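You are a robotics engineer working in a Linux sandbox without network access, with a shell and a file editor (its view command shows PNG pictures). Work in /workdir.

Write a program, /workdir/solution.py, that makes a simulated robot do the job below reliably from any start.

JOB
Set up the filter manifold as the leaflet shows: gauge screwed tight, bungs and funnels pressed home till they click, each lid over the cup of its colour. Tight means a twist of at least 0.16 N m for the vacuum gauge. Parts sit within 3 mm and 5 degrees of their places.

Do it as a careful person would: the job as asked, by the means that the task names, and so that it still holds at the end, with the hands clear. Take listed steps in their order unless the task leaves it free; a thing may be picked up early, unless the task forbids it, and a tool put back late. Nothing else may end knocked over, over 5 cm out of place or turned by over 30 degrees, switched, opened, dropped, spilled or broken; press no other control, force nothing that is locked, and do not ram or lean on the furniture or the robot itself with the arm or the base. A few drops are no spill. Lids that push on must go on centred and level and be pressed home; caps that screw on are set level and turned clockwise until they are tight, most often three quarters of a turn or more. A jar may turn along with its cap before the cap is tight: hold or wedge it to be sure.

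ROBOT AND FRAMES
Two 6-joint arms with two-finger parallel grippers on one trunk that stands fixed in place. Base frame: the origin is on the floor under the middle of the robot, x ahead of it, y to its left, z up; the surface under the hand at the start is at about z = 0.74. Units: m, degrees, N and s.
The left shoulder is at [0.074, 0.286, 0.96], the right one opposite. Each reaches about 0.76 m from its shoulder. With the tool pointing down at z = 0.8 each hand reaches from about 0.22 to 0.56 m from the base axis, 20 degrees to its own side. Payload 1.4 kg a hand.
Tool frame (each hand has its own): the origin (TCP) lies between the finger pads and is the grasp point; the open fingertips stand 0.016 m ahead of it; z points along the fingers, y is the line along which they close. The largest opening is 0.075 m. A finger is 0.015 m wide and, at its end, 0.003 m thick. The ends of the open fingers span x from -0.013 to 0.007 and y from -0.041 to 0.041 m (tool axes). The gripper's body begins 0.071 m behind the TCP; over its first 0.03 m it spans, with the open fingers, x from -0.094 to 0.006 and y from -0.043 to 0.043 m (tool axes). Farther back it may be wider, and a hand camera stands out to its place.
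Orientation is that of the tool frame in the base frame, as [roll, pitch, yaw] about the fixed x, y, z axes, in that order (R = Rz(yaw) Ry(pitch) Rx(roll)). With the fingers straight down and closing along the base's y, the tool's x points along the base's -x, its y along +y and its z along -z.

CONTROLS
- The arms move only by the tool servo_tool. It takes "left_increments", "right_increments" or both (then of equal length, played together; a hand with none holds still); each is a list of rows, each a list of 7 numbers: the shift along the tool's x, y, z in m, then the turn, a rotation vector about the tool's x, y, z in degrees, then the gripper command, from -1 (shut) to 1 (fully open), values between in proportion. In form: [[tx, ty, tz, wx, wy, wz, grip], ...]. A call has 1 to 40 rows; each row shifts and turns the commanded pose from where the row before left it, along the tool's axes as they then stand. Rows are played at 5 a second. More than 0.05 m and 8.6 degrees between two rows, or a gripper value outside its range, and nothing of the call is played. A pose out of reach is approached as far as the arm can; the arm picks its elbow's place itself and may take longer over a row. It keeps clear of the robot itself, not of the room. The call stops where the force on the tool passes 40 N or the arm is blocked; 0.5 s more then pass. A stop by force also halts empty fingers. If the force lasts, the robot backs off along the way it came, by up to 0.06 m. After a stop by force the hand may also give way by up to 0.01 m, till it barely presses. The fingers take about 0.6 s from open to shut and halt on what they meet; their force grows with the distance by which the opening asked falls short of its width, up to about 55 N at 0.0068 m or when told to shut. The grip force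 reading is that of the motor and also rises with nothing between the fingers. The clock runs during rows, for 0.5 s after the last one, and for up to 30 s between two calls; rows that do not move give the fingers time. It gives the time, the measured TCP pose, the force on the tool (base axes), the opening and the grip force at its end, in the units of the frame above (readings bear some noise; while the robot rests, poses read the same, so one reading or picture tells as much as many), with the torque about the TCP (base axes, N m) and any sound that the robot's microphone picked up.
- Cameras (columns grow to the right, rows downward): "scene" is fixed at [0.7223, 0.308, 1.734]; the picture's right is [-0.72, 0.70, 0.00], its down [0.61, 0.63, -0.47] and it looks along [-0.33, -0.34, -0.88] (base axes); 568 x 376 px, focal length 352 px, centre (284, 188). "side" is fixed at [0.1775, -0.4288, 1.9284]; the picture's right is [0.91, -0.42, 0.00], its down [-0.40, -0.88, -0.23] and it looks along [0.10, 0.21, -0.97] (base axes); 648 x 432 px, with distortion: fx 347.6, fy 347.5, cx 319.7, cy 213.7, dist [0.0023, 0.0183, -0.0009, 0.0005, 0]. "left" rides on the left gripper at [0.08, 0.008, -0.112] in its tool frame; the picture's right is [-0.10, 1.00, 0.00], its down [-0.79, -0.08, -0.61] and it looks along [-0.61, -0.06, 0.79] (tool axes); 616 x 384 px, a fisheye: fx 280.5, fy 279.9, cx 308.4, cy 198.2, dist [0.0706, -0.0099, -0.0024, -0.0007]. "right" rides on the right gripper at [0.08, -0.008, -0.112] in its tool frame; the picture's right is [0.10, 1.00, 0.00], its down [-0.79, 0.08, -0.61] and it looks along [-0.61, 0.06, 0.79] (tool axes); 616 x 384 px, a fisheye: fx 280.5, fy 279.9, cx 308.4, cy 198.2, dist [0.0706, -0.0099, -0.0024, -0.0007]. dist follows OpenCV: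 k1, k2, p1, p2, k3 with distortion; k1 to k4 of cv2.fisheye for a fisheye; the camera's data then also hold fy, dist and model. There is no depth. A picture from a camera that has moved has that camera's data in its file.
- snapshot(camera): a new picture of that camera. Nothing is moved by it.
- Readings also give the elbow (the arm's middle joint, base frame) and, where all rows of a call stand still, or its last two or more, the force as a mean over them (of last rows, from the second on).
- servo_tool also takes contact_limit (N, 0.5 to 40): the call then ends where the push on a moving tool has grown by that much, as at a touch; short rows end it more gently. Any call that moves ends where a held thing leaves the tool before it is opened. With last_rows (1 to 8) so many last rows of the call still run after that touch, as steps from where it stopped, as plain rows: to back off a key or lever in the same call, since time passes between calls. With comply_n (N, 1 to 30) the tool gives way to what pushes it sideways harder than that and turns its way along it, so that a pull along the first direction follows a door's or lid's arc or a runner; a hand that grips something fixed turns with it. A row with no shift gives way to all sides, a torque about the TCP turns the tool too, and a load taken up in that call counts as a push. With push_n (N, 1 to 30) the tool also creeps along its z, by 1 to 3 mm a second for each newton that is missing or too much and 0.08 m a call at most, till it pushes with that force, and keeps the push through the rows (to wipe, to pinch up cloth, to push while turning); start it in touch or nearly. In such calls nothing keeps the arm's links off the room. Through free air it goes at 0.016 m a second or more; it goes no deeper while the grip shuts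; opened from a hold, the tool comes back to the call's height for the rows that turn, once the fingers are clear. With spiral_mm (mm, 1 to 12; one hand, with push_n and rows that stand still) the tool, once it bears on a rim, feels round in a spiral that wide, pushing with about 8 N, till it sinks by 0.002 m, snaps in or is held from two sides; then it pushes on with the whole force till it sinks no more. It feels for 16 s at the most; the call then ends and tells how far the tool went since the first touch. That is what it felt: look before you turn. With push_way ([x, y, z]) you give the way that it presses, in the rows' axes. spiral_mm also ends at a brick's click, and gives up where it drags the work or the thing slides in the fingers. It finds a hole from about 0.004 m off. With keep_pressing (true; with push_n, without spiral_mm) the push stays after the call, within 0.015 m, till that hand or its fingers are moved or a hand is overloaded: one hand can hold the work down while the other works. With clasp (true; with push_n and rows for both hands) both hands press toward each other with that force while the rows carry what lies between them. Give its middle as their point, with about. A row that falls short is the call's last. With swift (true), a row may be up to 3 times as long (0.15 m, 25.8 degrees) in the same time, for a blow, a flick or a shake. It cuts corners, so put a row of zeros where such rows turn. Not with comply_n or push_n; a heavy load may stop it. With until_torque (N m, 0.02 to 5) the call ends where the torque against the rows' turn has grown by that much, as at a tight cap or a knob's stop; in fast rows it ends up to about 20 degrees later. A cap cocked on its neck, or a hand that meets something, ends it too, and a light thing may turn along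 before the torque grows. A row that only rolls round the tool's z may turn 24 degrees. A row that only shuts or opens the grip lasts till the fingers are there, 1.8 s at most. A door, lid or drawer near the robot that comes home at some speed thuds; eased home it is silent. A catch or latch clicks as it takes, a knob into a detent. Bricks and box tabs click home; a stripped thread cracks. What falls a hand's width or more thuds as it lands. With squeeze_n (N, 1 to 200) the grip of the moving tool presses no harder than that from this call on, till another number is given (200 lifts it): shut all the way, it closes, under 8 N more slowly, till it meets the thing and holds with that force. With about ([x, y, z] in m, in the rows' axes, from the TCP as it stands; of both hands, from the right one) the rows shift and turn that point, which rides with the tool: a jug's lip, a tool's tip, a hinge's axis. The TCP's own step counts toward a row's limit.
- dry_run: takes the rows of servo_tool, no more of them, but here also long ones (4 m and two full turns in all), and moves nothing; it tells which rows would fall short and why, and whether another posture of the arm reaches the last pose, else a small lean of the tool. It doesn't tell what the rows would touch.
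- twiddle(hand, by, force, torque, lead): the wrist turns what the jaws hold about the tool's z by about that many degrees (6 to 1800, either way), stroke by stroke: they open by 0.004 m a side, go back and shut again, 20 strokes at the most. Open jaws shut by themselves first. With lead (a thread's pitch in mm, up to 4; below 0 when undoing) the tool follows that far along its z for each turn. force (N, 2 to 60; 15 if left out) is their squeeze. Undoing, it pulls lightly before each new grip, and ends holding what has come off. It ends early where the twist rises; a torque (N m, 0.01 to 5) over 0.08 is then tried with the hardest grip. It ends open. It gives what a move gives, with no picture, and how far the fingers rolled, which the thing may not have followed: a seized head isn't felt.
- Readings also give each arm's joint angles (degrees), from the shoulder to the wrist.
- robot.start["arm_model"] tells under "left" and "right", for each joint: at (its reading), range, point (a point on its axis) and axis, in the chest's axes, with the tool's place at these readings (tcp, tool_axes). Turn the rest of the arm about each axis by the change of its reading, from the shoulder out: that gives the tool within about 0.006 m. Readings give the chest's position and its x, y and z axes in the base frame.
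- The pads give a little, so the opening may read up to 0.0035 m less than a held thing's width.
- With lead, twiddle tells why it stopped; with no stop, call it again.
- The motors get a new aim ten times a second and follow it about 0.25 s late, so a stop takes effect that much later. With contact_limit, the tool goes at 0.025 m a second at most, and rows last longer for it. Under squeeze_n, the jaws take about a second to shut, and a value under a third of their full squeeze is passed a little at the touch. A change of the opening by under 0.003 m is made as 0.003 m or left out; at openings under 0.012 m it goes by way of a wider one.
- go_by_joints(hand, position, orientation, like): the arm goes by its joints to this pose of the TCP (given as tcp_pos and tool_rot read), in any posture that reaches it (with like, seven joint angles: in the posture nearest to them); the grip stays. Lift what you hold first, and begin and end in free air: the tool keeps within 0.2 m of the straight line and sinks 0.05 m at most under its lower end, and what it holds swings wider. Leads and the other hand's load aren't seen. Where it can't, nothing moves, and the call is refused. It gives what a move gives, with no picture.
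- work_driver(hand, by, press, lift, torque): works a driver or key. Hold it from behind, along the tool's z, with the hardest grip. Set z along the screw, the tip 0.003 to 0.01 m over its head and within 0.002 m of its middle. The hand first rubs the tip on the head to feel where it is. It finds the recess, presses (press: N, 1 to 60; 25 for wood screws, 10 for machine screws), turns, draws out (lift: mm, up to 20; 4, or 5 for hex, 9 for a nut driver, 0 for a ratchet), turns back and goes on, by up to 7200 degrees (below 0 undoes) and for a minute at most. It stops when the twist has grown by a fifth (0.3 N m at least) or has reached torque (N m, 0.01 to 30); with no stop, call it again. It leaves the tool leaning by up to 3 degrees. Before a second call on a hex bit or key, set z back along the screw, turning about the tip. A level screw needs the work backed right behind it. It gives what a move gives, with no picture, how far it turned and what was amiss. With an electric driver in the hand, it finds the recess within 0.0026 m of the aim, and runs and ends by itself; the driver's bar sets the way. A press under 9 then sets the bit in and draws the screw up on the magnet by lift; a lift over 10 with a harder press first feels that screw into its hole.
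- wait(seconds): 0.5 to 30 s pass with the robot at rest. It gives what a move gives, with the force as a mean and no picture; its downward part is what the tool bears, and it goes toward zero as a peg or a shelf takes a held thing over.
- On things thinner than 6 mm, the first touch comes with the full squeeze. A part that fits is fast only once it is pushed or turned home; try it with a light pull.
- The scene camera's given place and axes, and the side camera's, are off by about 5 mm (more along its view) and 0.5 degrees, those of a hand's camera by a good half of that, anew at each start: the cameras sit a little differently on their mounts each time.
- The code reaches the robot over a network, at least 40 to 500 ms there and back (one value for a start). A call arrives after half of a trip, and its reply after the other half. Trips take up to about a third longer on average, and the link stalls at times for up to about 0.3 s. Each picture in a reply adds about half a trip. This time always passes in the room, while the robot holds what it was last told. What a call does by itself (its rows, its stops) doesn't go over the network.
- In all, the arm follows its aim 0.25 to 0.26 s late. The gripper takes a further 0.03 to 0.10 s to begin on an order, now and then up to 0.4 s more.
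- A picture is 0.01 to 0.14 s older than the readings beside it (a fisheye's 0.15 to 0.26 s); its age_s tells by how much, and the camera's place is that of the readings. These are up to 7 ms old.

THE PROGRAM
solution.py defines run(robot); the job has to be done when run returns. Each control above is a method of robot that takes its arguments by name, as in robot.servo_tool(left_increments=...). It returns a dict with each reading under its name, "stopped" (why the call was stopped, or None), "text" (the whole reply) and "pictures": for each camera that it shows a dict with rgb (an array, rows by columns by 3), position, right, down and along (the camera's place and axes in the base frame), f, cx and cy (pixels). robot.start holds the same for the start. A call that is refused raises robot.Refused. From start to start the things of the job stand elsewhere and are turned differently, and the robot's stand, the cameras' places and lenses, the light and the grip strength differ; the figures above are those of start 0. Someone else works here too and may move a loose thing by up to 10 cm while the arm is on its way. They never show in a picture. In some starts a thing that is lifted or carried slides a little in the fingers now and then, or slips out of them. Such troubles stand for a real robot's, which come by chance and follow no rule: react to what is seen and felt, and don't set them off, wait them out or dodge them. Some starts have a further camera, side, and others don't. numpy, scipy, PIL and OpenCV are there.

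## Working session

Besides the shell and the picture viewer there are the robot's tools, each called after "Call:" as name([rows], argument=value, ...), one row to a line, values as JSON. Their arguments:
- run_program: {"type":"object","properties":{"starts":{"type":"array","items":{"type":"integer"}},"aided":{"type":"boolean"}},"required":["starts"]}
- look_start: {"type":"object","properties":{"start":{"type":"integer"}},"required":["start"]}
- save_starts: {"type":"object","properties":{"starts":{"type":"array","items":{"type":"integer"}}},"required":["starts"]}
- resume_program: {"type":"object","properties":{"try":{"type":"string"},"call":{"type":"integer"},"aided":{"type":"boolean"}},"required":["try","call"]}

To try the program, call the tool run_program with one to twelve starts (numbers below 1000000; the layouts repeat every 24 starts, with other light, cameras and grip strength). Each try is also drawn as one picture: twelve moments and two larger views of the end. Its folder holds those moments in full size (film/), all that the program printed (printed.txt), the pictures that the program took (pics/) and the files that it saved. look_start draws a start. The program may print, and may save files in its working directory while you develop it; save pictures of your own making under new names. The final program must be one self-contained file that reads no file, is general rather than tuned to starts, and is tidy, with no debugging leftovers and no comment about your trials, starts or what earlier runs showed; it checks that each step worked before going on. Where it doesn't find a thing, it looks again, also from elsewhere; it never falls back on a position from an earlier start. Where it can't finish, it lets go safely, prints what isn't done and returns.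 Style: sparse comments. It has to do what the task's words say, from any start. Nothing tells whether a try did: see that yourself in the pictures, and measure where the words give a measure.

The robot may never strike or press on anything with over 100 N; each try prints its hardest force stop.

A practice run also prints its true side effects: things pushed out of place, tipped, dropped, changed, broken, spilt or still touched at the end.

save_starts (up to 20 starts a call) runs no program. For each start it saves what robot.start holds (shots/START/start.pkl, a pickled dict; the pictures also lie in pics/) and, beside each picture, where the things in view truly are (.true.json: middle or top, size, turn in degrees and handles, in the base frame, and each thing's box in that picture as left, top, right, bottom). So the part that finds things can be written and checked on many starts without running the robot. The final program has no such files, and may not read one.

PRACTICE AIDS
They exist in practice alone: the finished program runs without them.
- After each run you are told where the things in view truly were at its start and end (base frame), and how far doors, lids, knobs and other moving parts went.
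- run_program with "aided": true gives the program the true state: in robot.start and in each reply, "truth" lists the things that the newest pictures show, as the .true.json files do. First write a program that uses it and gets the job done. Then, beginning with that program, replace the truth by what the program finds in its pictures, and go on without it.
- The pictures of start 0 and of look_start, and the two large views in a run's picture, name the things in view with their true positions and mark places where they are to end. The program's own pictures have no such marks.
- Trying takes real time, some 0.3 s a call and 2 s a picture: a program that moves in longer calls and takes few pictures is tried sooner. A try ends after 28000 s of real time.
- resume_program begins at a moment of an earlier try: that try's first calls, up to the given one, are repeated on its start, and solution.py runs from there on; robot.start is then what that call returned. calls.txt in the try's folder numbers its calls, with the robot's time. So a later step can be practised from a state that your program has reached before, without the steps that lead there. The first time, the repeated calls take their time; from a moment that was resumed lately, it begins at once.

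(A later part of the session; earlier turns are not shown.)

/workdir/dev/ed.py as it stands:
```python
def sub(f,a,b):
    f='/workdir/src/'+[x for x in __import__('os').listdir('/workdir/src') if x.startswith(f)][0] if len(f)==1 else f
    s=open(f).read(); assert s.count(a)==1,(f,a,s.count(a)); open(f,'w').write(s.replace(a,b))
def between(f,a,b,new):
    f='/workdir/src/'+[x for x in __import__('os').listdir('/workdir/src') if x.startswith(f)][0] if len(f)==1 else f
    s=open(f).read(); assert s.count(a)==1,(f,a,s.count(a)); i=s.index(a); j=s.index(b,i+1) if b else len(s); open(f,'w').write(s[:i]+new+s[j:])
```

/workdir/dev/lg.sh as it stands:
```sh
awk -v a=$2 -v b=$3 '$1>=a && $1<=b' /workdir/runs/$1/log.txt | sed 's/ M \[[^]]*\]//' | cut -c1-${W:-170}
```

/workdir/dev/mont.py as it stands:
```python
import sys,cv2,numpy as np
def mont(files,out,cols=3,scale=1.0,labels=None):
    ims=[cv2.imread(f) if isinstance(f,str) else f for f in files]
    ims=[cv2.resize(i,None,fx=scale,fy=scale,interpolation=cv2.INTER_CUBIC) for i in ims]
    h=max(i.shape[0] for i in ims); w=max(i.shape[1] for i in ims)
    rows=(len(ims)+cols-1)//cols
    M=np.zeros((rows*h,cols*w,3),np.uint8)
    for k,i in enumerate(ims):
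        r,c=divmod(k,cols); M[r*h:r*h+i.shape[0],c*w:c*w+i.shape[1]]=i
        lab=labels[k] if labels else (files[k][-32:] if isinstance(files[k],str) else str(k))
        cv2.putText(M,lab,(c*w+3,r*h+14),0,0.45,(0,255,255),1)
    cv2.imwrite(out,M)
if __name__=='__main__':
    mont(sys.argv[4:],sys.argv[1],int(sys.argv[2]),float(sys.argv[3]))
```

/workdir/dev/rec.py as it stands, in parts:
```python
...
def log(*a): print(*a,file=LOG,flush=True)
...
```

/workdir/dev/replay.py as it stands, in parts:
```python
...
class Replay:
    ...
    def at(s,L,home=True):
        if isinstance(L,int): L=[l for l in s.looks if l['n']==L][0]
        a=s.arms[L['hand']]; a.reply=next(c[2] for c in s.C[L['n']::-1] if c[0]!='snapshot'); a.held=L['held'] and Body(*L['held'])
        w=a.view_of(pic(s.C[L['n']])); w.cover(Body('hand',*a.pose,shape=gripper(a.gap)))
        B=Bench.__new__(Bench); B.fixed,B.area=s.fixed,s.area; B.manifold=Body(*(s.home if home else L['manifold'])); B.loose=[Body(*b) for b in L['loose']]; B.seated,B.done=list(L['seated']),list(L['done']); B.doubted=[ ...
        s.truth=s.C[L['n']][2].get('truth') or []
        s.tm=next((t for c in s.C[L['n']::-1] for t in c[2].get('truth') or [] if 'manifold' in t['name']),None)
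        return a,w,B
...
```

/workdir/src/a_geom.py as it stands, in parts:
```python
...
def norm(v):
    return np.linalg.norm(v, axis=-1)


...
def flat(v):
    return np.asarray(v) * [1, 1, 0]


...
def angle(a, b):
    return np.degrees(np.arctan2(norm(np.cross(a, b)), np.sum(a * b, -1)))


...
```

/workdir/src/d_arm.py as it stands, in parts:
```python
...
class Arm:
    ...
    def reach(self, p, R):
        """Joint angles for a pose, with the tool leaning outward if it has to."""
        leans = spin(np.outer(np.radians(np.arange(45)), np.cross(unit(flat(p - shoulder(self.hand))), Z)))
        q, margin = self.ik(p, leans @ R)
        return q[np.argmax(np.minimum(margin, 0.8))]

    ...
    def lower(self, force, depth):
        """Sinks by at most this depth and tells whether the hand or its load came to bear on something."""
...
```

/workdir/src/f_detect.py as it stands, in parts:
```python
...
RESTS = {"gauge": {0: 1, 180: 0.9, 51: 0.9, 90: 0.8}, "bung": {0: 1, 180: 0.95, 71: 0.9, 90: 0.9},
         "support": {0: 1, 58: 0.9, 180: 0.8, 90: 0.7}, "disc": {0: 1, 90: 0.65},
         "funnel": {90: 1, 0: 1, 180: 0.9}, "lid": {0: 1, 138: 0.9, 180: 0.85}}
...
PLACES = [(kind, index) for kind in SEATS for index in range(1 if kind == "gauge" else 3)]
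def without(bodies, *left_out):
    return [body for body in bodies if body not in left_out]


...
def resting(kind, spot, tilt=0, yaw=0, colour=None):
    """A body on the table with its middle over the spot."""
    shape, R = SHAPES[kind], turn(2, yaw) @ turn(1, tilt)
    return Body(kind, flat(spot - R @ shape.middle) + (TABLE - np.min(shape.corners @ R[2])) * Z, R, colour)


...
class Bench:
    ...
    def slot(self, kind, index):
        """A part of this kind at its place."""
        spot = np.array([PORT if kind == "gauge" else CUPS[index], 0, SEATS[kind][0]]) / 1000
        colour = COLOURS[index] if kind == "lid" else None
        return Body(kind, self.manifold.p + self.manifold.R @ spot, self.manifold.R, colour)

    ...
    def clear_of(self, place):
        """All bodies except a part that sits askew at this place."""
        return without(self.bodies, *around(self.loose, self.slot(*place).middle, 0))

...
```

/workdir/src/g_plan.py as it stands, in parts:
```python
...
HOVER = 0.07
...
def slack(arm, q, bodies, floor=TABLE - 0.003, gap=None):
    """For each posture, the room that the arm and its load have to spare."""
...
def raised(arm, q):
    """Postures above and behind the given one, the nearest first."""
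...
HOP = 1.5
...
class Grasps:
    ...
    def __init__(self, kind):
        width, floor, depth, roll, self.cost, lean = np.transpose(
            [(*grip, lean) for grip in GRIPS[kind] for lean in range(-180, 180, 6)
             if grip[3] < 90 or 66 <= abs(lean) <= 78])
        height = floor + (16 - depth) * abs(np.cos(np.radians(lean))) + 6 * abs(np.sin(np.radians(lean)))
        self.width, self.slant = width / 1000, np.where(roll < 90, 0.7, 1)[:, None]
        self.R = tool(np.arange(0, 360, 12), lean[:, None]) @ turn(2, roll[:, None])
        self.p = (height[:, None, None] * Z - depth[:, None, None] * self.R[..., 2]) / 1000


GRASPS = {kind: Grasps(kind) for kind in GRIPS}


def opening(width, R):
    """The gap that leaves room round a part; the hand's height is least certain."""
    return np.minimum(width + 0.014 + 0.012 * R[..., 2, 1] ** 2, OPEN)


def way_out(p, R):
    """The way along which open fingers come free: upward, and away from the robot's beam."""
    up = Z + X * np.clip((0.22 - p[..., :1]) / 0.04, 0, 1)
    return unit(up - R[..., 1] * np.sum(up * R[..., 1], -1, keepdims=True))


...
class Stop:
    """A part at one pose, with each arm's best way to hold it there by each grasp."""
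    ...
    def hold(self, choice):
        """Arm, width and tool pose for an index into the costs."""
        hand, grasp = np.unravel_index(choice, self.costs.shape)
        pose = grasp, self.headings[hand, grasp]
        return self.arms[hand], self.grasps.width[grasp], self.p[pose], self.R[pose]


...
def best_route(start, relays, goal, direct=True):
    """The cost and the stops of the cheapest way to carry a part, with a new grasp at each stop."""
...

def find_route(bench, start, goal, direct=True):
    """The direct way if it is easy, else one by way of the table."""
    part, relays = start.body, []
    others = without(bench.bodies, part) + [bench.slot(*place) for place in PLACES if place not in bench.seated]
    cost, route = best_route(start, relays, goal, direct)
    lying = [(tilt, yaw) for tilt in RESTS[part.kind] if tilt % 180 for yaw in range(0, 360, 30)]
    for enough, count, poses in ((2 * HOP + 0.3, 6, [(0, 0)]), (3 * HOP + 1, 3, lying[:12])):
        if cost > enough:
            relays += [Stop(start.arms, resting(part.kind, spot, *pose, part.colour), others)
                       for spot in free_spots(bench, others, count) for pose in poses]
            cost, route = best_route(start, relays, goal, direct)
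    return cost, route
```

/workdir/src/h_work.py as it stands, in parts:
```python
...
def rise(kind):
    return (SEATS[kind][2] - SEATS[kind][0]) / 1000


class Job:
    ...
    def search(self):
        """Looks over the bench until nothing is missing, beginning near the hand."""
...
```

```bash
cd /workdir/dev && W=190 sh lg.sh 029_start73 520 560 | head -40; cat resume.py; cat replay.py
```

```text
520 1024   press 3.5 p 487.4 -157.0 877.9 F [0.1, 0.2, 0.8] gap 55.6  above 4.4
521 1026   press 3.5 p 488.1 -156.2 873.6 F [-3.4, -0.8, 4.1] gap 55.6  above 0.1
522 1029   press 3.5 p 489.1 -156.8 873.3 F [-2.7, 0.0, 3.6] gap 55.6  above -0.1
526 1035   inspect ('funnel', 1) True -0.7 0.3 2.7 tilt 0.8 q 0.91 true ERR 0.2 0.5 1.5 tilt 0
528 1039   inspect ('funnel', 1) True -0.5 0.2 2.2 tilt 0.7 q 0.89 true ERR 0.2 0.5 1.5 tilt 0
530 1042   inspect ('funnel', 1) True -0.5 0.1 2.0 tilt 0.5 q 0.82 true ERR 0.2 0.5 1.5 tilt 0
531 1045   shut p 491.9 -153.9 919.8 F [3.7, 2.0, 1.2] gap 54.4 
533 1049   press 12 p 490.9 -154.3 915.3 F [-3.6, -1.1, 11.1] gap 54.0  
534 1051   press 19 p 490.8 -154.7 913.7 F [2.9, -0.1, 19.1] gap 53.6 snap 
534 1051   withdraw p 490.8 -154.7 913.7 F [2.9, -0.1, 19.1] gap 53.6 snap
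536 1055 CARRY right green lid at 606.8 -67.6 754.0 tilt 0 pitch 36 roll -48 cost 0.6 -> ('lid', 1) pitch 36 roll -5 cost 0.3 grip (17.5, 13, 8, 0, 0) cpu 78
536 1055 TROUBLE no free way for the arm p 491.9 -155.2 968.3 F [6.9, 1.9, 2.1] gap 67.6 
536 1055   withdraw p 491.9 -155.2 968.3 F [6.9, 1.9, 2.1] gap 67.6 
538 1059 CARRY right green lid at 606.8 -67.6 754.0 tilt 0 pitch 36 roll -48 cost 0.6 -> ('lid', 1) pitch 36 roll -5 cost 0.3 grip (17.5, 13, 8, 0, 0) cpu 79
538 1059 TROUBLE no free way for the arm p 492.0 -152.6 1040.7 F [2.0, 1.1, 1.1] gap 74.8 
538 1059   withdraw p 492.0 -152.6 1040.7 F [2.0, 1.1, 1.1] gap 74.8 
540 1063 CARRY right green lid at 606.8 -67.6 754.0 tilt 0 pitch 36 roll -48 cost 0.6 -> ('lid', 1) pitch 36 roll -5 cost 0.3 grip (17.5, 13, 8, 0, 0) cpu 79
540 1063 TROUBLE no free way for the arm p 492.1 -153.6 1038.4 F [3.0, 1.0, 1.3] gap 74.8 
540 1063   withdraw p 492.1 -153.6 1038.4 F [3.0, 1.0, 1.3] gap 74.8 
542 1066 CARRY right green lid at 606.8 -67.6 754.0 tilt 0 pitch 36 roll -48 cost 0.6 -> ('lid', 1) pitch 36 roll -5 cost 0.3 grip (17.5, 13, 8, 0, 0) cpu 80
542 1066 TROUBLE no free way for the arm p 492.5 -153.9 1041.0 F [-1.5, 0.4, -1.5] gap 74.8 
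542 1066   withdraw p 492.5 -153.9 1041.0 F [-1.5, 0.4, -1.5] gap 74.8 
544 1069 CARRY left green lid at 606.8 -67.6 754.0 tilt 0 pitch 48 roll -21 cost 0.5 -> ('lid', 1) pitch 48 roll -0 cost 0.5 grip (17.5, 13, 8, 0, 0) cpu 80
547 1078   refit lid 3.5 3.9 -3.6 q 0.88
549 1081   refit lid -0.6 1.3 -3.5 q 0.82
554 1088   refit lid -1.0 -1.3 -2.8 q 0.62
555 1092   shut p 606.4 -57.4 763.0 F [4.4, -3.1, 0.5] gap 16.8 
559 1100   SLID -2.5 1.8 2.3 turn 2.4
559 1100   sight 1.0 -0.2 -3.1 q 0.74 ERR -1.7 1.1 1.2 tilt 1

def resumed(robot,name,n):
    global RB,JOB
    RB=Rec(robot); d='/workdir/runs/%s/'%name; j=JOB=Job(RB)
    for a,k in zip(j.arms,pickle.load(open(d+'cal.pkl','rb'))): a.errors,a.mount,a.white=k
    f=open(d+'looks.pkl','rb')
    while True:
        try: l=pickle.load(f)
        except EOFError: break
        if l['n']<=n: K=l
    B=j.bench=Bench.__new__(Bench); F,B.area=pickle.load(open(d+'fixed.pkl','rb')); B.fixed=[]
    for kind,p,R,sh in F: S=Shape.__new__(Shape); S.__dict__=sh; B.fixed.append(Body(kind,p,R,shape=S))
    B.manifold=Body(*K['manifold']); B.loose=[Body(*b) for b in K['loose']]; B.seated,B.done=list(K['seated']),list(K['done']); B.doubted=[]; B.astray=False
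    j.arm=[a for a in j.arms if a.hand==K['hand']][0]; j.arm.held=K['held'] and Body(*K['held'])
    for x in ('cal.pkl','fixed.pkl'): open(x,'wb').write(open(d+x,'rb').read())
    return j
from lib import *
cv2.setNumThreads(1)
def mm(x): return ' '.join('%5.1f'%(1e3*k) for k in np.ravel(x))
class Replay:
    def __init__(s,run):
        s.run=run; s.C=calls(run); d=f'/workdir/runs/{run}/'; s.looks=[]; f=open(d+'looks.pkl','rb')
        while True:
            try: s.looks.append(pickle.load(f))
            except EOFError: break
        it=iter([c for c in s.C if c[0]=='snapshot'])
        rb=type('R',(),dict(start=s.C[0][2],snapshot=lambda s,camera:{'pictures':{camera:pic(next(it))}}))()
        s.arms={h:Arm(rb,h) for h in SIDE}
        for a,k in zip(s.arms.values(),pickle.load(open(d+'cal.pkl','rb'))): a.errors,a.mount,a.white=k
        F,s.area=pickle.load(open(d+'fixed.pkl','rb')); s.fixed=[]
        for kind,p,R,sh in F: S=Shape.__new__(Shape); S.__dict__=sh; s.fixed.append(Body(kind,p,R,shape=S))
        s.home=s.looks[0]['manifold'] if s.looks else None
    def at(s,L,home=True):
        if isinstance(L,int): L=[l for l in s.looks if l['n']==L][0]
        a=s.arms[L['hand']]; a.reply=next(c[2] for c in s.C[L['n']::-1] if c[0]!='snapshot'); a.held=L['held'] and Body(*L['held'])
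        w=a.view_of(pic(s.C[L['n']])); w.cover(Body('hand',*a.pose,shape=gripper(a.gap)))
        B=Bench.__new__(Bench); B.fixed,B.area=s.fixed,s.area; B.manifold=Body(*(s.home if home else L['manifold'])); B.loose=[Body(*b) for b in L['loose']]; B.seated,B.done=list(L['seated']),list(L['done']); B.doubted=[]; B.astray=False
        s.truth=s.C[L['n']][2].get('truth') or []
        s.tm=next((t for c in s.C[L['n']::-1] for t in c[2].get('truth') or [] if 'manifold' in t['name']),None)
        return a,w,B
    def tr(s,kind,p):
        t=min((t for t in s.truth if kind_of(t)==kind),key=lambda t:norm(t['centre']-p),default=None)
        return t if t and norm(t['centre']-p)<.05 else None
    def true_slot(s,B,place):
        M=B.manifold; return s.tm['centre']+turn(2,s.tm['yaw'])@((B.slot(*place).middle-M.middle)@M.R)
```

```bash
cd /workdir/dev && export OMP_NUM_THREADS=1 OPENBLAS_NUM_THREADS=1 && cat lib.py | head -30; cat > t73.py <<'E'
from replay import *
r=Replay('029_start73'); a,w,B=r.at(530,home=False)
a.reply=r.C[542][2]
lid=[b for b in B.loose if b.colour=='green'][0]
arms=list(r.arms.values())
st=Stop(arms,lid,without(B.bodies,lid)); slot=B.slot('lid',1); go=Stop(arms,slot,B.clear_of(('lid',1)),rise('lid')+.005,[slot.p-.057*Z])
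c=np.argmin(st.costs+go.costs+[[.2],[0]]); arm,width,p,R=st.hold(c); print(arm.hand,width,p,st.costs.flat[c])
goal=arm.reach(p+HOVER*way_out(p,R),R); print(goal,arm.gap)
for g in (arm.gap,opening(width,R)): print(slack(arm,np.array([arm.joints,goal]),B.bodies,gap=g), slack(arm,raised(arm,goal),B.bodies,gap=g))
E
python t73.py
```

```text
import glob,sys,pickle,time,os
sys.path.insert(0,'/workdir/dev')
from mont import mont
for _f in sorted(glob.glob('/workdir/src/*.py')): exec(compile(open(_f).read(),_f,'exec'))
np.set_printoptions(precision=4,suppress=True,linewidth=200)
def draw(view,bodies,others=(),size=400,pad=12,pts=None):
    o=Outline(view,bodies,others); u=o.pixels if len(o.pixels) else view.project(np.array([b.middle for b in bodies]))
    lo=u.min(0)-pad; hi=u.max(0)+pad; c=(lo+hi)/2; w=max((hi-lo).max(),40); s=size/w
    M=np.array([[s,0,size/2-s*c[0]],[0,s,size/2-s*c[1]]]); im=cv2.warpAffine(view.rgb,M,(size,size),flags=cv2.INTER_CUBIC)[...,::-1].copy()
    if len(o.pixels):
        off,wt=o.match(1.5)
        for p,f,k in zip(o.pixels,off,wt): cv2.circle(im,tuple(((M@[*p,1])*16).round().astype(int).tolist()),18,(0,255,0) if abs(f)<.8 and k>.15 else (255,0,255),-1,cv2.LINE_AA,4)
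    return im[::-1,::-1].copy() if view.fisheye else im
def calls(run):
    out=[]; f=open(f'/workdir/runs/{run}/calls.pkl','rb')
    while True:
        try: out.append(pickle.load(f))
        except EOFError: break
    files=sorted((x for x in glob.glob(f'/workdir/runs/{run}/pics/*.png') if not os.path.basename(x).startswith('000')),key=lambda x:int(os.path.basename(x).split('_')[0]))
    snaps=[c for c in out if c[0]=='snapshot']
    for c,x in zip(snaps,files): c[2]['pictures'][c[1]['camera']]['file']=x
    return out
def pic(c):
    p=dict(c[2]['pictures'][c[1]['camera']]); p['rgb']=cv2.imread(p['file'])[...,::-1].copy(); return p
def survey(run,n=20):
    C=calls(run); snaps=[c for c in C if c[0]=='snapshot']; it=iter(snaps)
    rb=type('R',(),dict(start=C[0][2],snapshot=lambda s,camera:{'pictures':{camera:pic(next(it))}}))()
    arms={h:Arm(rb,h) for h in SIDE}; views=[]; last=C[0][2]
    for c in C[3:]:
        if c[0]=='snapshot':
right 0.0175 [ 0.6053 -0.0721  0.7695] 0.5622513940770447
[ 17.5179  71.6813  29.1499  55.2402  61.0062 -48.3681] 0.0748
[0.2839 0.0109] [ 0.0079 -0.0276 -0.021  -0.0285 -0.0113 -0.0031 -0.0152  0.0193 -0.0154 -0.0064  0.0008 -0.0027  0.0109  0.024   0.2735  0.0212  0.2392  0.3442]
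[0.2847 0.0109] [ 0.0079 -0.0276 -0.021  -0.0285 -0.0113  0.0049 -0.0152  0.0228 -0.0154 -0.0062 -0.0036 -0.0032  0.0078  0.0205  0.2741  0.0172  0.2414  0.3451]
```

```bash
cd /workdir && cat src/a_geom.py; cat src/c_view.py
```

```text
"""Sets up the filter manifold: gauge, bungs, supports, discs, funnels, lids."""
import contextlib

import cv2
import numpy as np
import scipy.sparse as sparse
from scipy.sparse.csgraph import connected_components, dijkstra
from scipy.spatial import ConvexHull
from scipy.spatial.transform import Rotation

TABLE = 0.74
X, Y, Z = np.eye(3)
SIDE = {"left": 1, "right": -1}
OPEN = 0.075


# ---------------------------------------------------------------- geometry

def norm(v):
    return np.linalg.norm(v, axis=-1)


def unit(v):
    return v / (norm(v)[..., None] + 1e-12)


def flat(v):
    return np.asarray(v) * [1, 1, 0]


def spin(vector):
    return Rotation.from_rotvec(vector).as_matrix()


def rotvec(matrix):
    return Rotation.from_matrix(matrix).as_rotvec()


def turn(axis, degrees):
    """Rotation about coordinate axis 0, 1 or 2, for any array of angles."""
    a = np.radians(degrees)
    i, j = (axis + 1) % 3, (axis + 2) % 3
    R = np.zeros(np.shape(a) + (3, 3))
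    R[..., axis, axis] = 1
    R[..., i, i] = R[..., j, j] = np.cos(a)
    R[..., j, i] = np.sin(a)
    R[..., i, j] = -R[..., j, i]
    return R


def skew(v):
    return np.cross(np.eye(3), np.asarray(v)[..., None, :])


def angle(a, b):
    return np.degrees(np.arctan2(norm(np.cross(a, b)), np.sum(a * b, -1)))


def heading(v):
    return np.degrees(np.arctan2(v[..., 1], v[..., 0]))


def align(a, b):
    """The least rotation that takes direction a to b."""
    return spin(unit(np.cross(a, b)) * np.radians(angle(a, b)))


def tool(yaw, pitch):
    """Fingers down, leaning by pitch toward yaw; the camera trails behind."""
    return turn(2, yaw) @ turn(1, 180 - np.asarray(pitch))


# ---------------------------------------------------------------- kinematics

UPPER, FORE, FORE_BEND = 0.264, np.hypot(0.245, 0.06), np.arctan2(0.06, 0.245)
WRIST, TCP_OFFSET = 0.074, np.array([0.044, 0, 0.1663])
LOW = np.array([-148, -88, 2, -88, 2, -118])
HIGH = np.array([173, 118, 175, 88, 178, 118])


def limits(zero):
    """The joints' range: both the true angles and their readings have to keep to it."""
    return LOW + np.maximum(zero, 0), HIGH + np.minimum(zero, 0)


def shoulder(hand):
    return np.array([0.06, 0.3 * SIDE[hand], 0.96])


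def chain(hand, q):
    """Tool pose, then a point on each joint's axis and these axes."""
    s = SIDE[hand]
    base = turn(2, -s * q[..., 0])
    out, across = base[..., 0], base[..., 1]
    slope = q[..., 1] + q[..., 2] - 90
    upper, fore = np.radians(q[..., 1, None]), np.radians(slope[..., None]) - FORE_BEND
    wrist = base @ turn(1, slope + q[..., 3])
    R = wrist @ turn(2, s * (q[..., 4] - 90)) @ turn(0, -s * q[..., 5]) @ turn(1, 90)
    p1 = shoulder(hand) + 0.02 * out
    p2 = p1 + UPPER * (np.sin(upper) * out + np.cos(upper) * Z)
    p3 = p2 + FORE * (np.cos(fore) * out - np.sin(fore) * Z)
    p4 = p3 + WRIST * wrist[..., 0]
    points = np.stack([p1 - 0.02 * out, p1, p2, p3, p4, p4], -2)
    axes = np.stack([-s * base[..., 2], across, across, across, s * wrist[..., 2], -s * R[..., 2]], -2)
    return p4 + R @ TCP_OFFSET, R, points, axes


def ik(hand, p, R, zero=0.0):
    """Joint angles and their margin to the limits in degrees (below 0: out of reach)."""
    s = SIDE[hand]
    w = p - R @ TCP_OFFSET - shoulder(hand)
    yaw = np.arctan2(w[..., 1], w[..., 0])
    across = np.cos(yaw)[..., None] * R[..., 1, :] - np.sin(yaw)[..., None] * R[..., 0, :]
    pitch = np.arctan2(-R[..., 2, 2], np.cos(yaw) * R[..., 0, 2] + np.sin(yaw) * R[..., 1, 2])
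    pitch = np.where(pitch < -np.pi / 2, pitch + 2 * np.pi, pitch)
    r = np.hypot(w[..., 0], w[..., 1]) - 0.02 - WRIST * np.cos(pitch)
    z = w[..., 2] + WRIST * np.sin(pitch)
    stretch = (r * r + z * z - UPPER ** 2 - FORE ** 2) / (2 * UPPER * FORE)
    bend = np.arccos(np.clip(stretch, -1, 1))
    lean = np.arctan2(r, z) - np.arctan2(FORE * np.sin(bend), UPPER + FORE * np.cos(bend))
    elbow = bend + FORE_BEND
    q = np.degrees(np.stack([-s * yaw, lean, elbow, pitch - lean - elbow + np.pi / 2,
                             np.pi / 2 + s * np.arcsin(np.clip(across[..., 2], -1, 1)),
                             -s * np.arctan2(across[..., 0], across[..., 1])], -1))
    low, high = limits(zero)
    margin = np.minimum(np.minimum(q - low, high - q).min(-1), np.degrees(bend) / 2 - 4)
    return q, np.where(stretch > 1, 100 * (1 - stretch), margin)


# ---------------------------------------------------------------- pictures and outline fitting

LENS_RIM = 62
PAINTS = ("red", "green", "blue", "brown", "amber", "cream", "black", "white", "speckled", "slate", "dial")
ON_TABLE = [10, 10, 0, 0, 0, 10]
DEPTHS = (0, -0.007, 0.007)
LIKELY, AGREEING, CERTAIN = 0.27, 0.33, 0.45


class View:
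    """A picture with its camera's pose and lens."""

    def __init__(self, picture):
        self.rgb = np.asarray(picture["rgb"], np.uint8)
        self.p = np.array(picture["position"], float)
        u, _, v = np.linalg.svd(np.array([picture[k] for k in ("right", "down", "along")]).T)
        self.R = u @ v
        self.focal = np.array([picture["f"], picture.get("fy", picture["f"])])
        self.centre = np.array([picture["cx"], picture["cy"]])
        self.dist = np.array(picture.get("dist", np.zeros(5)), float)
        self.fisheye = picture.get("model") == "fisheye"
        self.free = np.ones(self.rgb.shape[:2], np.uint8)
        self.noise = 0.5 + float(np.percentile(norm(slopes(self.rgb[:150, 100:-100])[0]), 30))
        self.paints = None

    def radius(self, theta):
        k = self.dist
        if self.fisheye:
            t = np.minimum(theta, 1.5) ** 2
            return theta * (1 + t * (k[0] + t * (k[1] + t * (k[2] + t * k[3]))))
        r = np.tan(np.minimum(theta, 1.3))
        t = np.minimum(r, 1.3) ** 2
        return r * (1 + t * (k[0] + t * (k[1] + t * k[4])))

    def project(self, points):
        v = (points - self.p) @ self.R
        r = np.hypot(v[..., 0], v[..., 1]) + 1e-12
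        return v[..., :2] * (self.radius(np.arctan2(r, v[..., 2])) / r)[..., None] * self.focal + self.centre

    def rays(self, pixels):
        xy = (pixels - self.centre) / self.focal
        table = np.linspace(0, 1.5, 600)
        theta = np.interp(norm(xy), self.radius(table), table)[..., None]
        return np.concatenate([unit(xy) * np.sin(theta), np.cos(theta)], -1) @ self.R.T

    def shows(self, points):
        return sample(self.free, self.project(points), cv2.INTER_NEAREST) > 0

    def cover(self, body):
        """Marks what the body hides as not shown."""
        height, width = self.free.shape
        pixels = np.stack(np.meshgrid(np.arange(2, width, 4), np.arange(2, height, 4)), -1) - 0.5
        rays = self.rays(pixels)
        hidden = body.hides(self.p + rays.reshape(-1, 3), self.p, 0.0012).reshape(pixels.shape[:2])
        hidden |= angle(rays, self.R[:, 2]) > LENS_RIM
        self.free = (cv2.resize(hidden.astype(np.float32), (width, height)) < 0.3).astype(np.uint8)

    def painted(self, paint, points):
        if self.paints is None:
            self.paints = classify(self.rgb, self.arm.white)
        return sample(self.paints, self.project(points), cv2.INTER_NEAREST) >> PAINTS.index(paint) & 1

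    def edge_strength(self, pixels, normals, grain, how):
        """Gradients across and along the edges, in units of the noise; bright grain is filled in first."""
        size = np.array(self.free.shape[::-1])
        low = np.clip(pixels.min((0, 1)) - 6 - grain, 0, size - 8).astype(int)
        high = np.clip(pixels.max((0, 1)) + 7 + grain, low + 8, size).astype(int)
        patch = self.rgb[low[1]:high[1], low[0]:high[0]]
        if grain:
            kernel = cv2.getStructuringElement(cv2.MORPH_ELLIPSE, (grain, grain))
            patch = cv2.morphologyEx(patch, cv2.MORPH_OPEN, kernel)
        gx, gy = (sample(g, pixels - low, how) for g in slopes(patch))
        nx, ny = (normals / self.noise).astype(np.float32).T[:, :, None, None]
        return [np.sqrt(np.einsum("ijk,ijk->ij", g, g)) for g in (gx * nx + gy * ny, gy * nx - gx * ny)]


def slopes(rgb):
    """Gradients of brightness and of two colour differences."""
    mix = np.float32([[0.33, 0.34, 0.33], [0.8, -0.8, 0], [-0.5, -0.5, 1.0]])
    image = cv2.GaussianBlur(cv2.transform(rgb.astype(np.float32), mix), (0, 0), 0.7)
    return cv2.Scharr(image, -1, 1, 0, scale=1 / 32), cv2.Scharr(image, -1, 0, 1, scale=1 / 32)


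def classify(rgb, table):
    """One bit for each of the paints, with the table's colour taken as white."""
    image = (rgb / table).astype(np.float32)
    hue, tint, light = cv2.split(cv2.cvtColor(cv2.GaussianBlur(image, (0, 0), 1), cv2.COLOR_RGB2HSV))

    def hued(low, high, least, most=1.0):
        return ((hue - low) % 360 < high - low) & (tint > least) & (tint <= most) & (light > 0.15)

    corners = cv2.cornerMinEigenVal(image.mean(2), 5) > 0.035 ** 2
    black, white = (light < 0.42) & (tint < 0.4), (light > 0.6) & (tint < 0.1)
    patches = cv2.connectedComponents(np.uint8(light > 0.75 * cv2.dilate(light, np.ones((7, 7)))), connectivity=4)[1]
    enclosed = (np.bincount(patches.ravel()) < 8000)[patches]
    masks = [hued(-18, 6.5, 0.3), hued(115, 165, 0.22), hued(203, 235, 0.36), hued(6.5, 21, 0.3), hued(22, 46, 0.3),
             hued(22, 65, 0.055, 0.22) & (light > 0.5), black, white, corners & (tint < 0.12) & (light > 0.25),
             hued(190, 240, 0.07, 0.36) & (light < 0.9), black | white & enclosed]
    return sum(mask.astype(np.uint16) << bit for bit, mask in enumerate(masks))


def sample(image, pixels, how=cv2.INTER_LINEAR):
    shape = pixels.shape[:-1] + image.shape[2:]
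    if pixels.size == 0:
        return np.zeros(shape, image.dtype)
    table = pixels.astype(np.float32).reshape(len(pixels) if pixels.ndim > 2 else 1, -1, 2)
    return cv2.remap(image, table, None, how).reshape(shape)


class Outline:
    """The edge points of some bodies that a view shows; they move as one rigid thing."""

    def __init__(self, view, bodies, others=(), solid=True):
        self.view = view
        points, tangents = (np.concatenate(a) for a in zip(*(b.edges(view.p) for b in bodies)))
        seen = np.ones(len(points), bool)
        if solid:
            for body in bodies:
                seen[seen] = ~body.hides(points[seen], view.p, -0.0004)
            # Rings that are seen edge-on would count many times over.
            cells = view.project(points[seen]) * norm(view.p - bodies[0].middle) // 0.5 @ [1, 1e4]
            seen[seen] = np.isin(np.arange(len(cells)), np.unique(cells, return_index=True)[1])
        self.possible = max(seen.sum(), 1)
        seen[seen] = view.shows(points[seen])
        for body in others:
            seen[seen] = ~body.hides(points[seen], view.p, 0.0012)
        self.grain = 2 * round(0.85 / norm(view.p - bodies[0].p)) + 1 if bodies[0].kind == "disc" else 0
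        self.points, self.tangents = points[seen], tangents[seen]
        self.pixels = view.project(self.points)
        along = unit(view.project(self.points + 1e-4 * self.tangents) - self.pixels)
        self.normals = along[:, ::-1] * [1, -1]

    def scores(self, shifts):
        """How well the outline lies on edges after each shift in space."""
        pick = slice(None, None, len(self.points) // 130 + 1)
        pixels = self.view.project(self.points[pick, None] + shifts)
        across, along = self.view.edge_strength(pixels, self.normals[pick], self.grain, cv2.INTER_LINEAR)
        strength = np.maximum(across - along, 0)
        return np.mean(strength / (strength + 5), 0)

    def match(self, reach):
        """Offsets along the normals to the likeliest edges, with a weight for each."""
        steps = np.arange(-reach - 0.5, reach + 0.6, 0.5)
        pixels = self.pixels[:, None] + steps[:, None] * self.normals[:, None]
        across, along = self.view.edge_strength(pixels, self.normals, self.grain, cv2.INTER_CUBIC)
        before, here, after = across[:, :-2], across[:, 1:-1], across[:, 2:]
        strength = np.maximum(here - along[:, 1:-1] - 0.7, 0) * ((here > before) & (here >= after))
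        strength = strength / (strength + 3)
        best = np.argmax(strength * np.exp(-(steps[1:-1] / reach) ** 2), 1)
        a, b, c, weight = (v[np.arange(len(best)), best] for v in (before, here, after, strength))
        return steps[best + 1] + np.clip(0.25 * (c - a) / (2 * b - a - c + 1e-6), -0.25, 0.25), weight

    def jacobian(self, pivot):
        """Change of the offsets with a shift and with a turn about the pivot."""
        moved = self.view.project(self.points[:, None] + 1e-5 * np.eye(3)) - self.pixels[:, None]
        shift = np.einsum("nij,nj->ni", moved, self.normals) / 1e-5
        return np.concatenate([shift, np.cross(self.points - pivot, shift)], 1)

    def equations(self, reach):
        offsets, weights = self.match(reach)
        return offsets, weights / (1 + (2.5 * offsets / reach) ** 2)


def grid(reach, step):
    steps = np.arange(-round(reach / step), round(reach / step) + 1) * step
    return np.stack(np.meshgrid(steps, steps, [0.0]), -1).reshape(-1, 3)


def outlines(views, bodies, others=(), solid=True):
    found = [Outline(view, bodies, others, solid) for view in views]
    return [outline for outline in found if len(outline.points) > 12]


def agreement(views, bodies, others, shifts, solid=True):
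    """How well the bodies lie on edges after each of the shifts."""
    found = outlines(views, bodies, others, solid)
    shares = np.array([len(o.points) / o.possible for o in found])
    return shares @ np.reshape([o.scores(shifts) for o in found], (-1, len(shifts))) / (shares.sum() + 0.15)


def slide(views, bodies, others, shifts, solid=True):
    """Gives the bodies the best of the shifts and returns its score."""
    scores = agreement(views, bodies, others, shifts, solid)
    for body in bodies:
        body.move(shifts[np.argmax(scores - 1e-6 * norm(shifts))])
    return scores.max()


def fit(views, bodies, others, spread, frame=np.eye(3), pivot=None, solid=True, shifts=None):
    """Moves the bodies as one onto their edges and returns the share of edge points that agree.

    The spread tells how far they may be off: mm along the frame's axes, then degrees about them.
    """
    basis = np.kron(np.eye(2), frame) * np.multiply(spread, np.repeat([0.001, np.radians(1)], 3))
    pivot, start, quality = bodies[0].middle if pivot is None else pivot, bodies[0].p, 0.0
    if shifts is not None:
        slide(views, bodies, others, shifts, solid)
    pivot, total = pivot + bodies[0].p - start, np.linalg.pinv(basis)[:, :3] @ (bodies[0].p - start)
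    for reach in (3, 3, 2, 1.5, 1.5):
        found = outlines(views, bodies, others, solid)
        if not found:
            return 0.0
        offsets, weights = (np.concatenate(a) for a in zip(*(o.equations(reach) for o in found)))
        J = np.concatenate([o.jacobian(pivot) for o in found]) @ basis
        step = np.linalg.solve((J.T * weights) @ J + np.eye(6), (J.T * weights) @ offsets - total)
        total += step
        shift, rotation = (basis @ step).reshape(2, 3)
        for body in bodies:
            body.move(shift, spin(rotation), pivot)
        pivot = pivot + shift
        quality = np.mean((np.abs(offsets) < 0.9) & (weights > 0.12))
    return quality


def across(view, point, reach, depths):
    """Shifts that carry a point across the picture with little change of its height, at each depth."""
    ray = unit(point - view.p)
    plane = grid(reach, max(0.001, reach / 13)) @ align(Z, -ray * [1, 1, 4]).T
    return np.reshape(plane + np.outer(depths, ray)[:, None], (-1, 3))


def locate(view, guesses, others, reach, spread, frame=np.eye(3)):
    """The best fit that begins at one of the guesses, or a little nearer or farther; the first is favoured."""
    fits = []
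    for guess in guesses:
        for depth in DEPTHS:
            body = guess.at(guess.p)
            body.quality = fit([view], [body], others, spread, frame, shifts=across(view, body.middle, reach, [depth]))
            fits.append(body)
    return max(fits, key=lambda body: body.quality + 0.04 * (body is fits[0]))
```

```bash
cd /workdir/dev && cat > ins.py <<'E'
import glob,re,sys,numpy as np
rows=[]
for f in sorted(sum((glob.glob('/workdir/runs/%s*/log.txt'%r) for r in sys.argv[2:]),[])):
    cur=None
    for l in open(f):
        if 'CARRY' in l:
            m=re.search(r"-> \('(\w+)', (\d)\) pitch (\d+)",l); cur=None
            if m: cur=dict(run=f.split('/')[-2],n=l.split()[0],hand=l.split()[3],kind=m[1],pitch=int(m[3]),tries=0,err=[],last='',ps=[]); rows.append(cur)
        elif cur:
            if 'withdraw' in l or 'inspect' in l.lower(): cur=None; continue
            if ' sight' in l:
                m=re.search(r'ERR (\S+) (\S+) (\S+) tilt (\d+)',l); cur['e']=[float(x) for x in m.groups()] if m else None; cur['last']='s'
            if ' press' in l and cur['last']=='s': cur['tries']+=1; cur['err'].append(cur['e']); cur['last']='p'
for k in sys.argv[1].split(','):
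    R=[r for r in rows if r['kind']==k and r['err']]
    print(k,len(R),'tries',np.bincount([r['tries'] for r in R]))
    for lo,hi in((0,15),(15,28),(28,40),(40,99)):
        E=np.array([r['err'][0] for r in R if lo<=r['pitch']<hi and r['err'][0]])
        if len(E): print('  pitch',lo,hi,len(E),E.mean(0).round(1),E.std(0).round(1),abs(E).max(0))
    for r in R:
        if r['tries']>1: print('   ',r['run'],r['n'],r['hand'],r['pitch'],r['tries'],r['err'][:3])
E
python ins.py gauge,bung,support,disc,funnel,lid 026 027 028 029
```

```text
gauge 30 tries [ 0 21  9]
    026_start18 58 right 24 2 [None, None]
    026_start19 47 right 6 2 [None, None]
    026_start22 47 right 0 2 [None, None]
    026_start9 47 right 0 2 [None, None]
    028_start62 47 right 12 2 [None, None]
    028_start63 47 right 0 2 [None, None]
    028_start71 47 right 6 2 [None, None]
    029_start76 47 right 0 2 [None, None]
    029_start88 47 right 0 2 [None, None]
bung 91 tries [ 0 88  1  2]
  pitch 0 15 44 [-0.7  0.   1.1  0.4] [0.9 0.6 1.  0.6] [3.  1.5 3.2 2. ]
  pitch 15 28 28 [-1.8  0.1  1.5  0.2] [1.2 0.4 0.8 0.4] [4.1 0.8 3.1 1. ]
  pitch 28 40 13 [-1.6  0.2  1.3  0.5] [1.3 0.3 0.6 0.5] [3.6 0.8 2.4 1. ]
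  pitch 40 99 6 [-0.3 -0.2  0.2  0.8] [1.5 0.3 0.5 0.4] [2.9 0.5 0.8 1. ]
    028_start56 117 left 6 2 [[-1.1, 1.5, -2.6, 1.0], [0.6, 0.9, 2.5, 5.0]]
    028_start68 113 right 18 3 [[0.1, 0.8, -0.4, 0.0], [0.0, 0.2, 0.7, 9.0], [-0.3, 0.6, 2.2, 10.0]]
    028_start71 133 left 48 3 [[0.1, -0.3, 0.8, 0.0], [-0.3, 0.3, 1.2, 1.0], [2.4, 0.4, -0.3, 6.0]]
support 97 tries [ 0 78  2  7  0  0  0 10]
  pitch 0 15 45 [ 0.3 -0.2  0.9  0.6] [0.8 0.4 0.7 0.5] [2.6 1.3 3.7 2. ]
  pitch 15 28 10 [ 0.2 -0.2  1.4  0.6] [0.8 0.4 1.  0.5] [1.9 0.9 3.2 1. ]
  pitch 28 40 17 [ 0.4 -0.2  0.7  0.6] [1.5 0.6 0.8 0.7] [3.6 1.  2.4 2. ]
  pitch 40 99 25 [1.2 0.  1.2 1.3] [2.2 0.6 0.8 0.9] [6.7 1.6 2.6 4. ]
    026_start18 229 right 54 3 [[6.7, -0.2, 1.3, 4.0], [2.0, 0.3, 2.0, 7.0], [0.3, 0.5, 1.7, 8.0]]
    026_start21 230 right 78 7 [[1.0, 0.3, 2.4, 1.0], [0.3, -0.6, 2.4, 5.0], [-0.6, -0.2, 2.1, 1.0]]
    026_start21 293 right 78 7 [[2.8, 0.7, 2.2, 1.0], [-0.1, 0.9, 1.8, 5.0], [0.1, -0.1, 1.9, 1.0]]
    026_start21 371 right 78 7 [[0.9, 0.3, 2.6, 2.0], [-0.4, 0.2, 1.6, 5.0], [-0.0, -0.4, 1.8, 2.0]]
    026_start21 465 right 84 7 [[1.4, 0.1, 2.6, 2.0], [-0.4, -0.4, 2.5, 2.0], [0.9, -0.4, 2.6, 4.0]]
    026_start21 556 right 84 7 [[-1.5, -0.2, -0.2, 2.0], [-2.7, -1.2, -0.0, 3.0], [-2.0, 0.1, 0.1, 3.0]]
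    026_start21 651 right 84 7 [[0.7, -0.4, 1.9, 3.0], [0.0, -0.6, 2.3, 2.0], [0.6, -0.2, 1.6, 6.0]]
    026_start21 748 right 84 7 [[0.0, -0.5, 1.2, 2.0], [0.9, -0.4, 1.6, 1.0], [0.1, -0.2, 2.0, 2.0]]
    026_start21 872 right 42 3 [[4.3, 0.1, -0.5, 1.0], [4.2, 0.8, -2.1, 6.0], [2.1, 1.0, -0.8, 10.0]]
    026_start22 227 right 84 7 [[0.5, 0.3, 1.5, 1.0], [-0.6, 0.0, 1.6, 3.0], [0.6, 0.2, 1.5, 6.0]]
    026_start5 222 right 60 3 [[3.9, -0.6, 0.9, 1.0], [2.9, -0.4, -0.1, 8.0], [1.9, -0.0, 1.1, 10.0]]
    028_start56 213 right 42 3 [[0.6, -1.6, -0.5, 1.0], [1.3, -1.3, 0.6, 0.0], [1.7, -0.9, 0.7, 5.0]]
    028_start60 310 left 42 2 [[0.3, 0.8, 1.2, 1.0], [-0.9, 0.8, 1.0, 4.0]]
    028_start63 274 right 30 7 [[3.6, -0.8, -0.9, 1.0], [3.7, -0.3, -0.2, 1.0], [3.3, -0.4, -0.4, 1.0]]
    028_start71 244 right 54 3 [[3.9, -0.0, 1.0, 0.0], [1.6, 0.7, 0.1, 8.0], [-0.1, 0.9, 0.3, 10.0]]
    029_start76 222 right 48 3 [[3.7, 0.5, 0.6, 0.0], [4.6, 0.1, -0.3, 6.0], [1.2, 1.6, 0.3, 8.0]]
    029_start79 275 right 30 2 [[-3.1, -0.0, 2.4, 2.0], [-0.4, -0.1, 1.2, 4.0]]
    029_start91 203 right 60 3 [[3.1, -1.1, 1.8, 1.0], [0.3, -0.3, 2.1, 7.0], [-0.5, -0.5, 1.2, 3.0]]
    029_start93 199 right 48 7 [[2.3, 0.2, 0.2, 1.0], [5.1, -0.0, -1.6, 8.0], [4.4, 0.2, -1.4, 10.0]]
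disc 81 tries [ 0 78  2  0  0  1]
  pitch 0 15 58 [-0.9 -0.4  1.4  0.3] [1.3 0.6 1.4 0.5] [3.8 2.1 3.4 1. ]
  pitch 15 28 4 [-1.4 -0.1  1.2  0.8] [0.8 0.5 0.3 0.4] [2.2 0.7 1.7 1. ]
  pitch 28 40 10 [-1.4 -0.4  0.2  0.1] [1.4 0.5 1.1 0.3] [3.3 1.3 2.1 1. ]
  pitch 40 99 9 [-0.1 -0.1  0.6  0.6] [2.9 0.6 1.6 0.5] [5.9 1.2 3.1 1. ]
    028_start66 390 right 6 2 [[2.1, -1.8, -2.2, 1.0], [2.2, -2.3, -2.4, 1.0]]
    029_start66 398 right 6 2 [[3.1, -2.1, -3.2, 0.0], [2.9, -2.2, -3.2, 1.0]]
    029_start66 444 right 6 5 [[3.8, -1.7, -3.1, 1.0], [3.4, -2.2, -3.2, 1.0], [3.2, -1.8, -3.7, 1.0]]
funnel 83 tries [ 0 68  5  4  5  1]
  pitch 0 15 3 [0.3 0.3 0.2 0.7] [1.  0.2 1.  0.5] [1.6 0.5 1.6 1. ]
  pitch 15 28 3 [ 0.2  0.1 -0.3  0.7] [0.7 0.4 0.7 0.5] [0.9 0.7 1.2 1. ]
  pitch 40 99 77 [ 0.2  0.  -0.5  0.8] [1.9 0.8 1.7 0.7] [6.6 2.2 8.4 3. ]
    026_start22 541 right 48 4 [[4.8, 0.6, -3.7, 1.0], [1.5, -2.1, -2.7, 4.0], [3.3, 1.9, -4.1, 5.0]]
    026_start9 386 left 90 4 [[0.1, -0.1, -0.7, 0.0], [0.1, -0.2, 0.5, 3.0], [-2.1, 0.5, 0.4, 5.0]]
    028_start58 578 left 90 3 [[1.1, 0.4, -0.8, 0.0], [-0.0, 0.3, -0.2, 4.0], [0.5, -0.1, -0.0, 4.0]]
    028_start59 422 right 42 2 [[-1.1, 1.1, 3.2, 2.0], [-0.1, 1.0, 9.1, 0.0]]
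    028_start63 524 right 84 3 [[0.4, 0.2, 0.1, 0.0], [-0.1, 0.3, -0.3, 4.0], [-1.2, -0.2, 0.6, 5.0]]
    028_start68 486 right 72 2 [[0.2, -0.0, -0.9, 0.0], [-1.2, 0.1, -0.6, 4.0]]
    028_start71 429 right 48 4 [[0.2, 0.3, -2.5, 1.0], [0.0, 2.7, -4.5, 3.0], [-3.2, -0.5, 1.1, 5.0]]
    028_start71 523 left 84 5 [[-4.7, 2.2, 0.0, 0.0], [1.4, 0.9, -0.5, 1.0], [-5.3, 3.0, -0.1, 4.0]]
    029_start66 507 left 42 4 [[1.7, -2.0, -1.9, 1.0], [0.5, 0.1, -1.7, 3.0], [-0.9, 1.0, -1.1, 6.0]]
    029_start74 435 right 54 2 [[1.9, -0.1, -1.2, 0.0], [0.8, 0.1, -1.1, 7.0]]
    029_start76 420 right 72 2 [[1.8, -0.8, -2.0, 0.0], [1.3, -1.3, -2.4, 3.0]]
    029_start76 462 right 60 3 [[3.0, -0.4, -1.8, 0.0], [3.7, 0.7, -3.9, 2.0], [1.3, 0.7, -2.0, 2.0]]
    029_start77 433 left 42 2 [[6.6, 0.7, -8.4, 2.0], [-1.3, 0.5, -1.0, 6.0]]
    029_start81 439 left 66 3 [[3.4, 1.2, -0.6, 1.0], [3.6, 1.4, -0.2, 5.0], [3.3, 1.5, 0.8, 7.0]]
    029_start89 467 left 66 4 [[1.7, 0.6, -0.4, 1.0], [8.3, 0.2, -2.1, 9.0], [4.1, 0.7, -6.0, 14.0]]
lid 92 tries [ 0 90  2]
  pitch 0 15 43 [-0.5 -0.2  1.2  0.9] [0.9 0.5 1.  0.8] [2.8 1.2 4.  3. ]
  pitch 15 28 26 [-0.7 -0.1  1.   0.8] [1.1 0.5 1.  0.4] [2.7 1.2 2.9 1. ]
  pitch 28 40 14 [-1.  -0.1  1.   0.7] [0.4 0.5 0.6 0.5] [1.8 0.9 2.2 1. ]
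  pitch 40 99 9 [-1.5  0.2  1.5  1.2] [1.5 0.7 1.2 0.4] [3.8 1.5 3.6 2. ]
    028_start68 554 left 30 2 [[-1.4, 0.3, 1.3, 0.0], [-1.2, -0.1, 1.6, 0.0]]
    029_start88 501 right 24 2 [[-2.7, -0.2, 2.3, 1.0], [-3.0, 0.4, 2.7, 2.0]]
```

```bash
cd /workdir && cp -r src /tmp/src_029 && cd dev && cat ed.py && cat simplan.py && python - <<'E'
from ed import *
sub('g','''        self.p = (height[:, None, None] * Z - depth[:, None, None] * self.R[..., 2]) / 1000
''','''        self.p = (height[:, None, None] * Z - depth[:, None, None] * self.R[..., 2]) / 1000

    def nearest(self, held):
        """The row that is most like the way in which a part lies in the fingers."""
        foot = -np.einsum("ni,nij->nj", self.p[:, 0], self.R[:, 0])
        return np.argmin(angle(self.R[:, 0, 2], held.axis) + 300 * norm(foot - held.p))
''')
between('g','def find_route(','    return cost, route\n','''def table_stops(bench, arms, part):
    """Where a part can be set down: first upright, then lying."""
    others = without(bench.bodies, part) + [bench.slot(*place) for place in PLACES if place not in bench.seated]
    lying = [(tilt, yaw) for tilt in RESTS[part.kind] if tilt % 180 for yaw in range(0, 360, 30)]
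    for count, poses in ((6, [(0, 0)]), (3, lying[:12])):
        yield [Stop(arms, resting(part.kind, spot, *pose, part.colour), others)
               for spot in free_spots(bench, others, count) for pose in poses]


def find_route(bench, start, goal, direct=True):
    """The direct way if it is easy, else one by way of the table."""
    relays, more = [], table_stops(bench, start.arms, start.body)
    cost, route = best_route(start, relays, goal, direct)
    for enough in (2 * HOP + 0.3, 3 * HOP + 1):
        if cost > enough:
            relays += next(more)
            cost, route = best_route(start, relays, goal, direct)
''')
E
tail -25 ../src/g_plan.py
```

```text
def sub(f,a,b):
    f='/workdir/src/'+[x for x in __import__('os').listdir('/workdir/src') if x.startswith(f)][0] if len(f)==1 else f
    s=open(f).read(); assert s.count(a)==1,(f,a,s.count(a)); open(f,'w').write(s.replace(a,b))
def between(f,a,b,new):
    f='/workdir/src/'+[x for x in __import__('os').listdir('/workdir/src') if x.startswith(f)][0] if len(f)==1 else f
    s=open(f).read(); assert s.count(a)==1,(f,a,s.count(a)); i=s.index(a); j=s.index(b,i+1) if b else len(s); open(f,'w').write(s[:i]+new+s[j:])
exec(open('/workdir/dev/lib.py').read())
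def fake(s):
    B=pickle.load(open(f'/workdir/dev/cal/bench{s}.pkl','rb'))
    K=pickle.load(open(f'/workdir/dev/cal/{s}.pkl','rb'))[0]; arms=[]
    for h in SIDE:
        a=Arm.__new__(Arm); a.hand=h; a.errors,a.mount,a.white=K[h]; a.held=None; arms.append(a)
    return arms,B
class Sim(Job):
    def __init__(j,s): j.arms,j.B=fake(s); j.arm=j.arms[1]; j.setbacks=j.misfits=0; j.begun=set(); j.dice=np.random.default_rng(0); j.out=[]; j.bench=None
    def survey(j): return j.B
    def search(j): pass
    def check_stacks(j): pass
    def let_go(j): j.out.append('TROUBLE')
    def secure(j,place): j.bench.done.append(place)
    def drag(j,part,arm,p,R,shift):
        j.out.append('DRAG:%s:%.0f'%(part.kind[:3],1e3*norm(shift))); j.bench.loose.remove(part); j.bench.loose.append(part.at(part.p+shift*.85))
    def carry(j,a,b,place=None):
        k=j.choose(a.costs+b.costs); j.arm=a.hold(k)[0]; pa,pb=angle(a.hold(k)[3][:,2],-Z),angle(b.hold(k)[3][:,2],-Z)
        if not place or (a.costs+b.costs).flat[k]>1.5: j.out.append('%s:%s%.0f>%.0f%s=%.1f'%(a.body.kind[:3],j.arm.hand[0],pa,pb,'' if place else '_%.0f'%angle(b.body.axis,Z),(a.costs+b.costs).flat[k]))
        j.bench.loose.remove(a.body); (j.bench.seated.append(place) if place else j.bench.loose.append(b.body))
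if __name__=='__main__':
  for s in map(int,sys.argv[1:]):
    j=Sim(s); t=time.time(); low=[(b.kind,round(float(angle(b.axis,Z))),(b.middle[:2]*1e3).round()) for b in j.B.loose if b.quality<.36]
    try: j.work()
    except Trouble as e: j.out.append(str(e))
    print(s,'%.0fs'%(time.time()-t),*j.out,*low,flush=True)
                last = np.sum(room.max(1) > 0) - 1
                if last > 1:
                    best = np.argmax(np.minimum(room[last], 0.005) - 0.001 * R[:, 2, 2])
                    return arm, p[best], R[best], steps[last]
    return None


def table_stops(bench, arms, part):
    """Where a part can be set down: first upright, then lying."""
    others = without(bench.bodies, part) + [bench.slot(*place) for place in PLACES if place not in bench.seated]
    lying = [(tilt, yaw) for tilt in RESTS[part.kind] if tilt % 180 for yaw in range(0, 360, 30)]
    for count, poses in ((6, [(0, 0)]), (3, lying[:12])):
        yield [Stop(arms, resting(part.kind, spot, *pose, part.colour), others)
               for spot in free_spots(bench, others, count) for pose in poses]


def find_route(bench, start, goal, direct=True):
    """The direct way if it is easy, else one by way of the table."""
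    relays, more = [], table_stops(bench, start.arms, start.body)
    cost, route = best_route(start, relays, goal, direct)
    for enough in (2 * HOP + 0.3, 3 * HOP + 1):
        if cost > enough:
            relays += next(more)
            cost, route = best_route(start, relays, goal, direct)
    return cost, route
```

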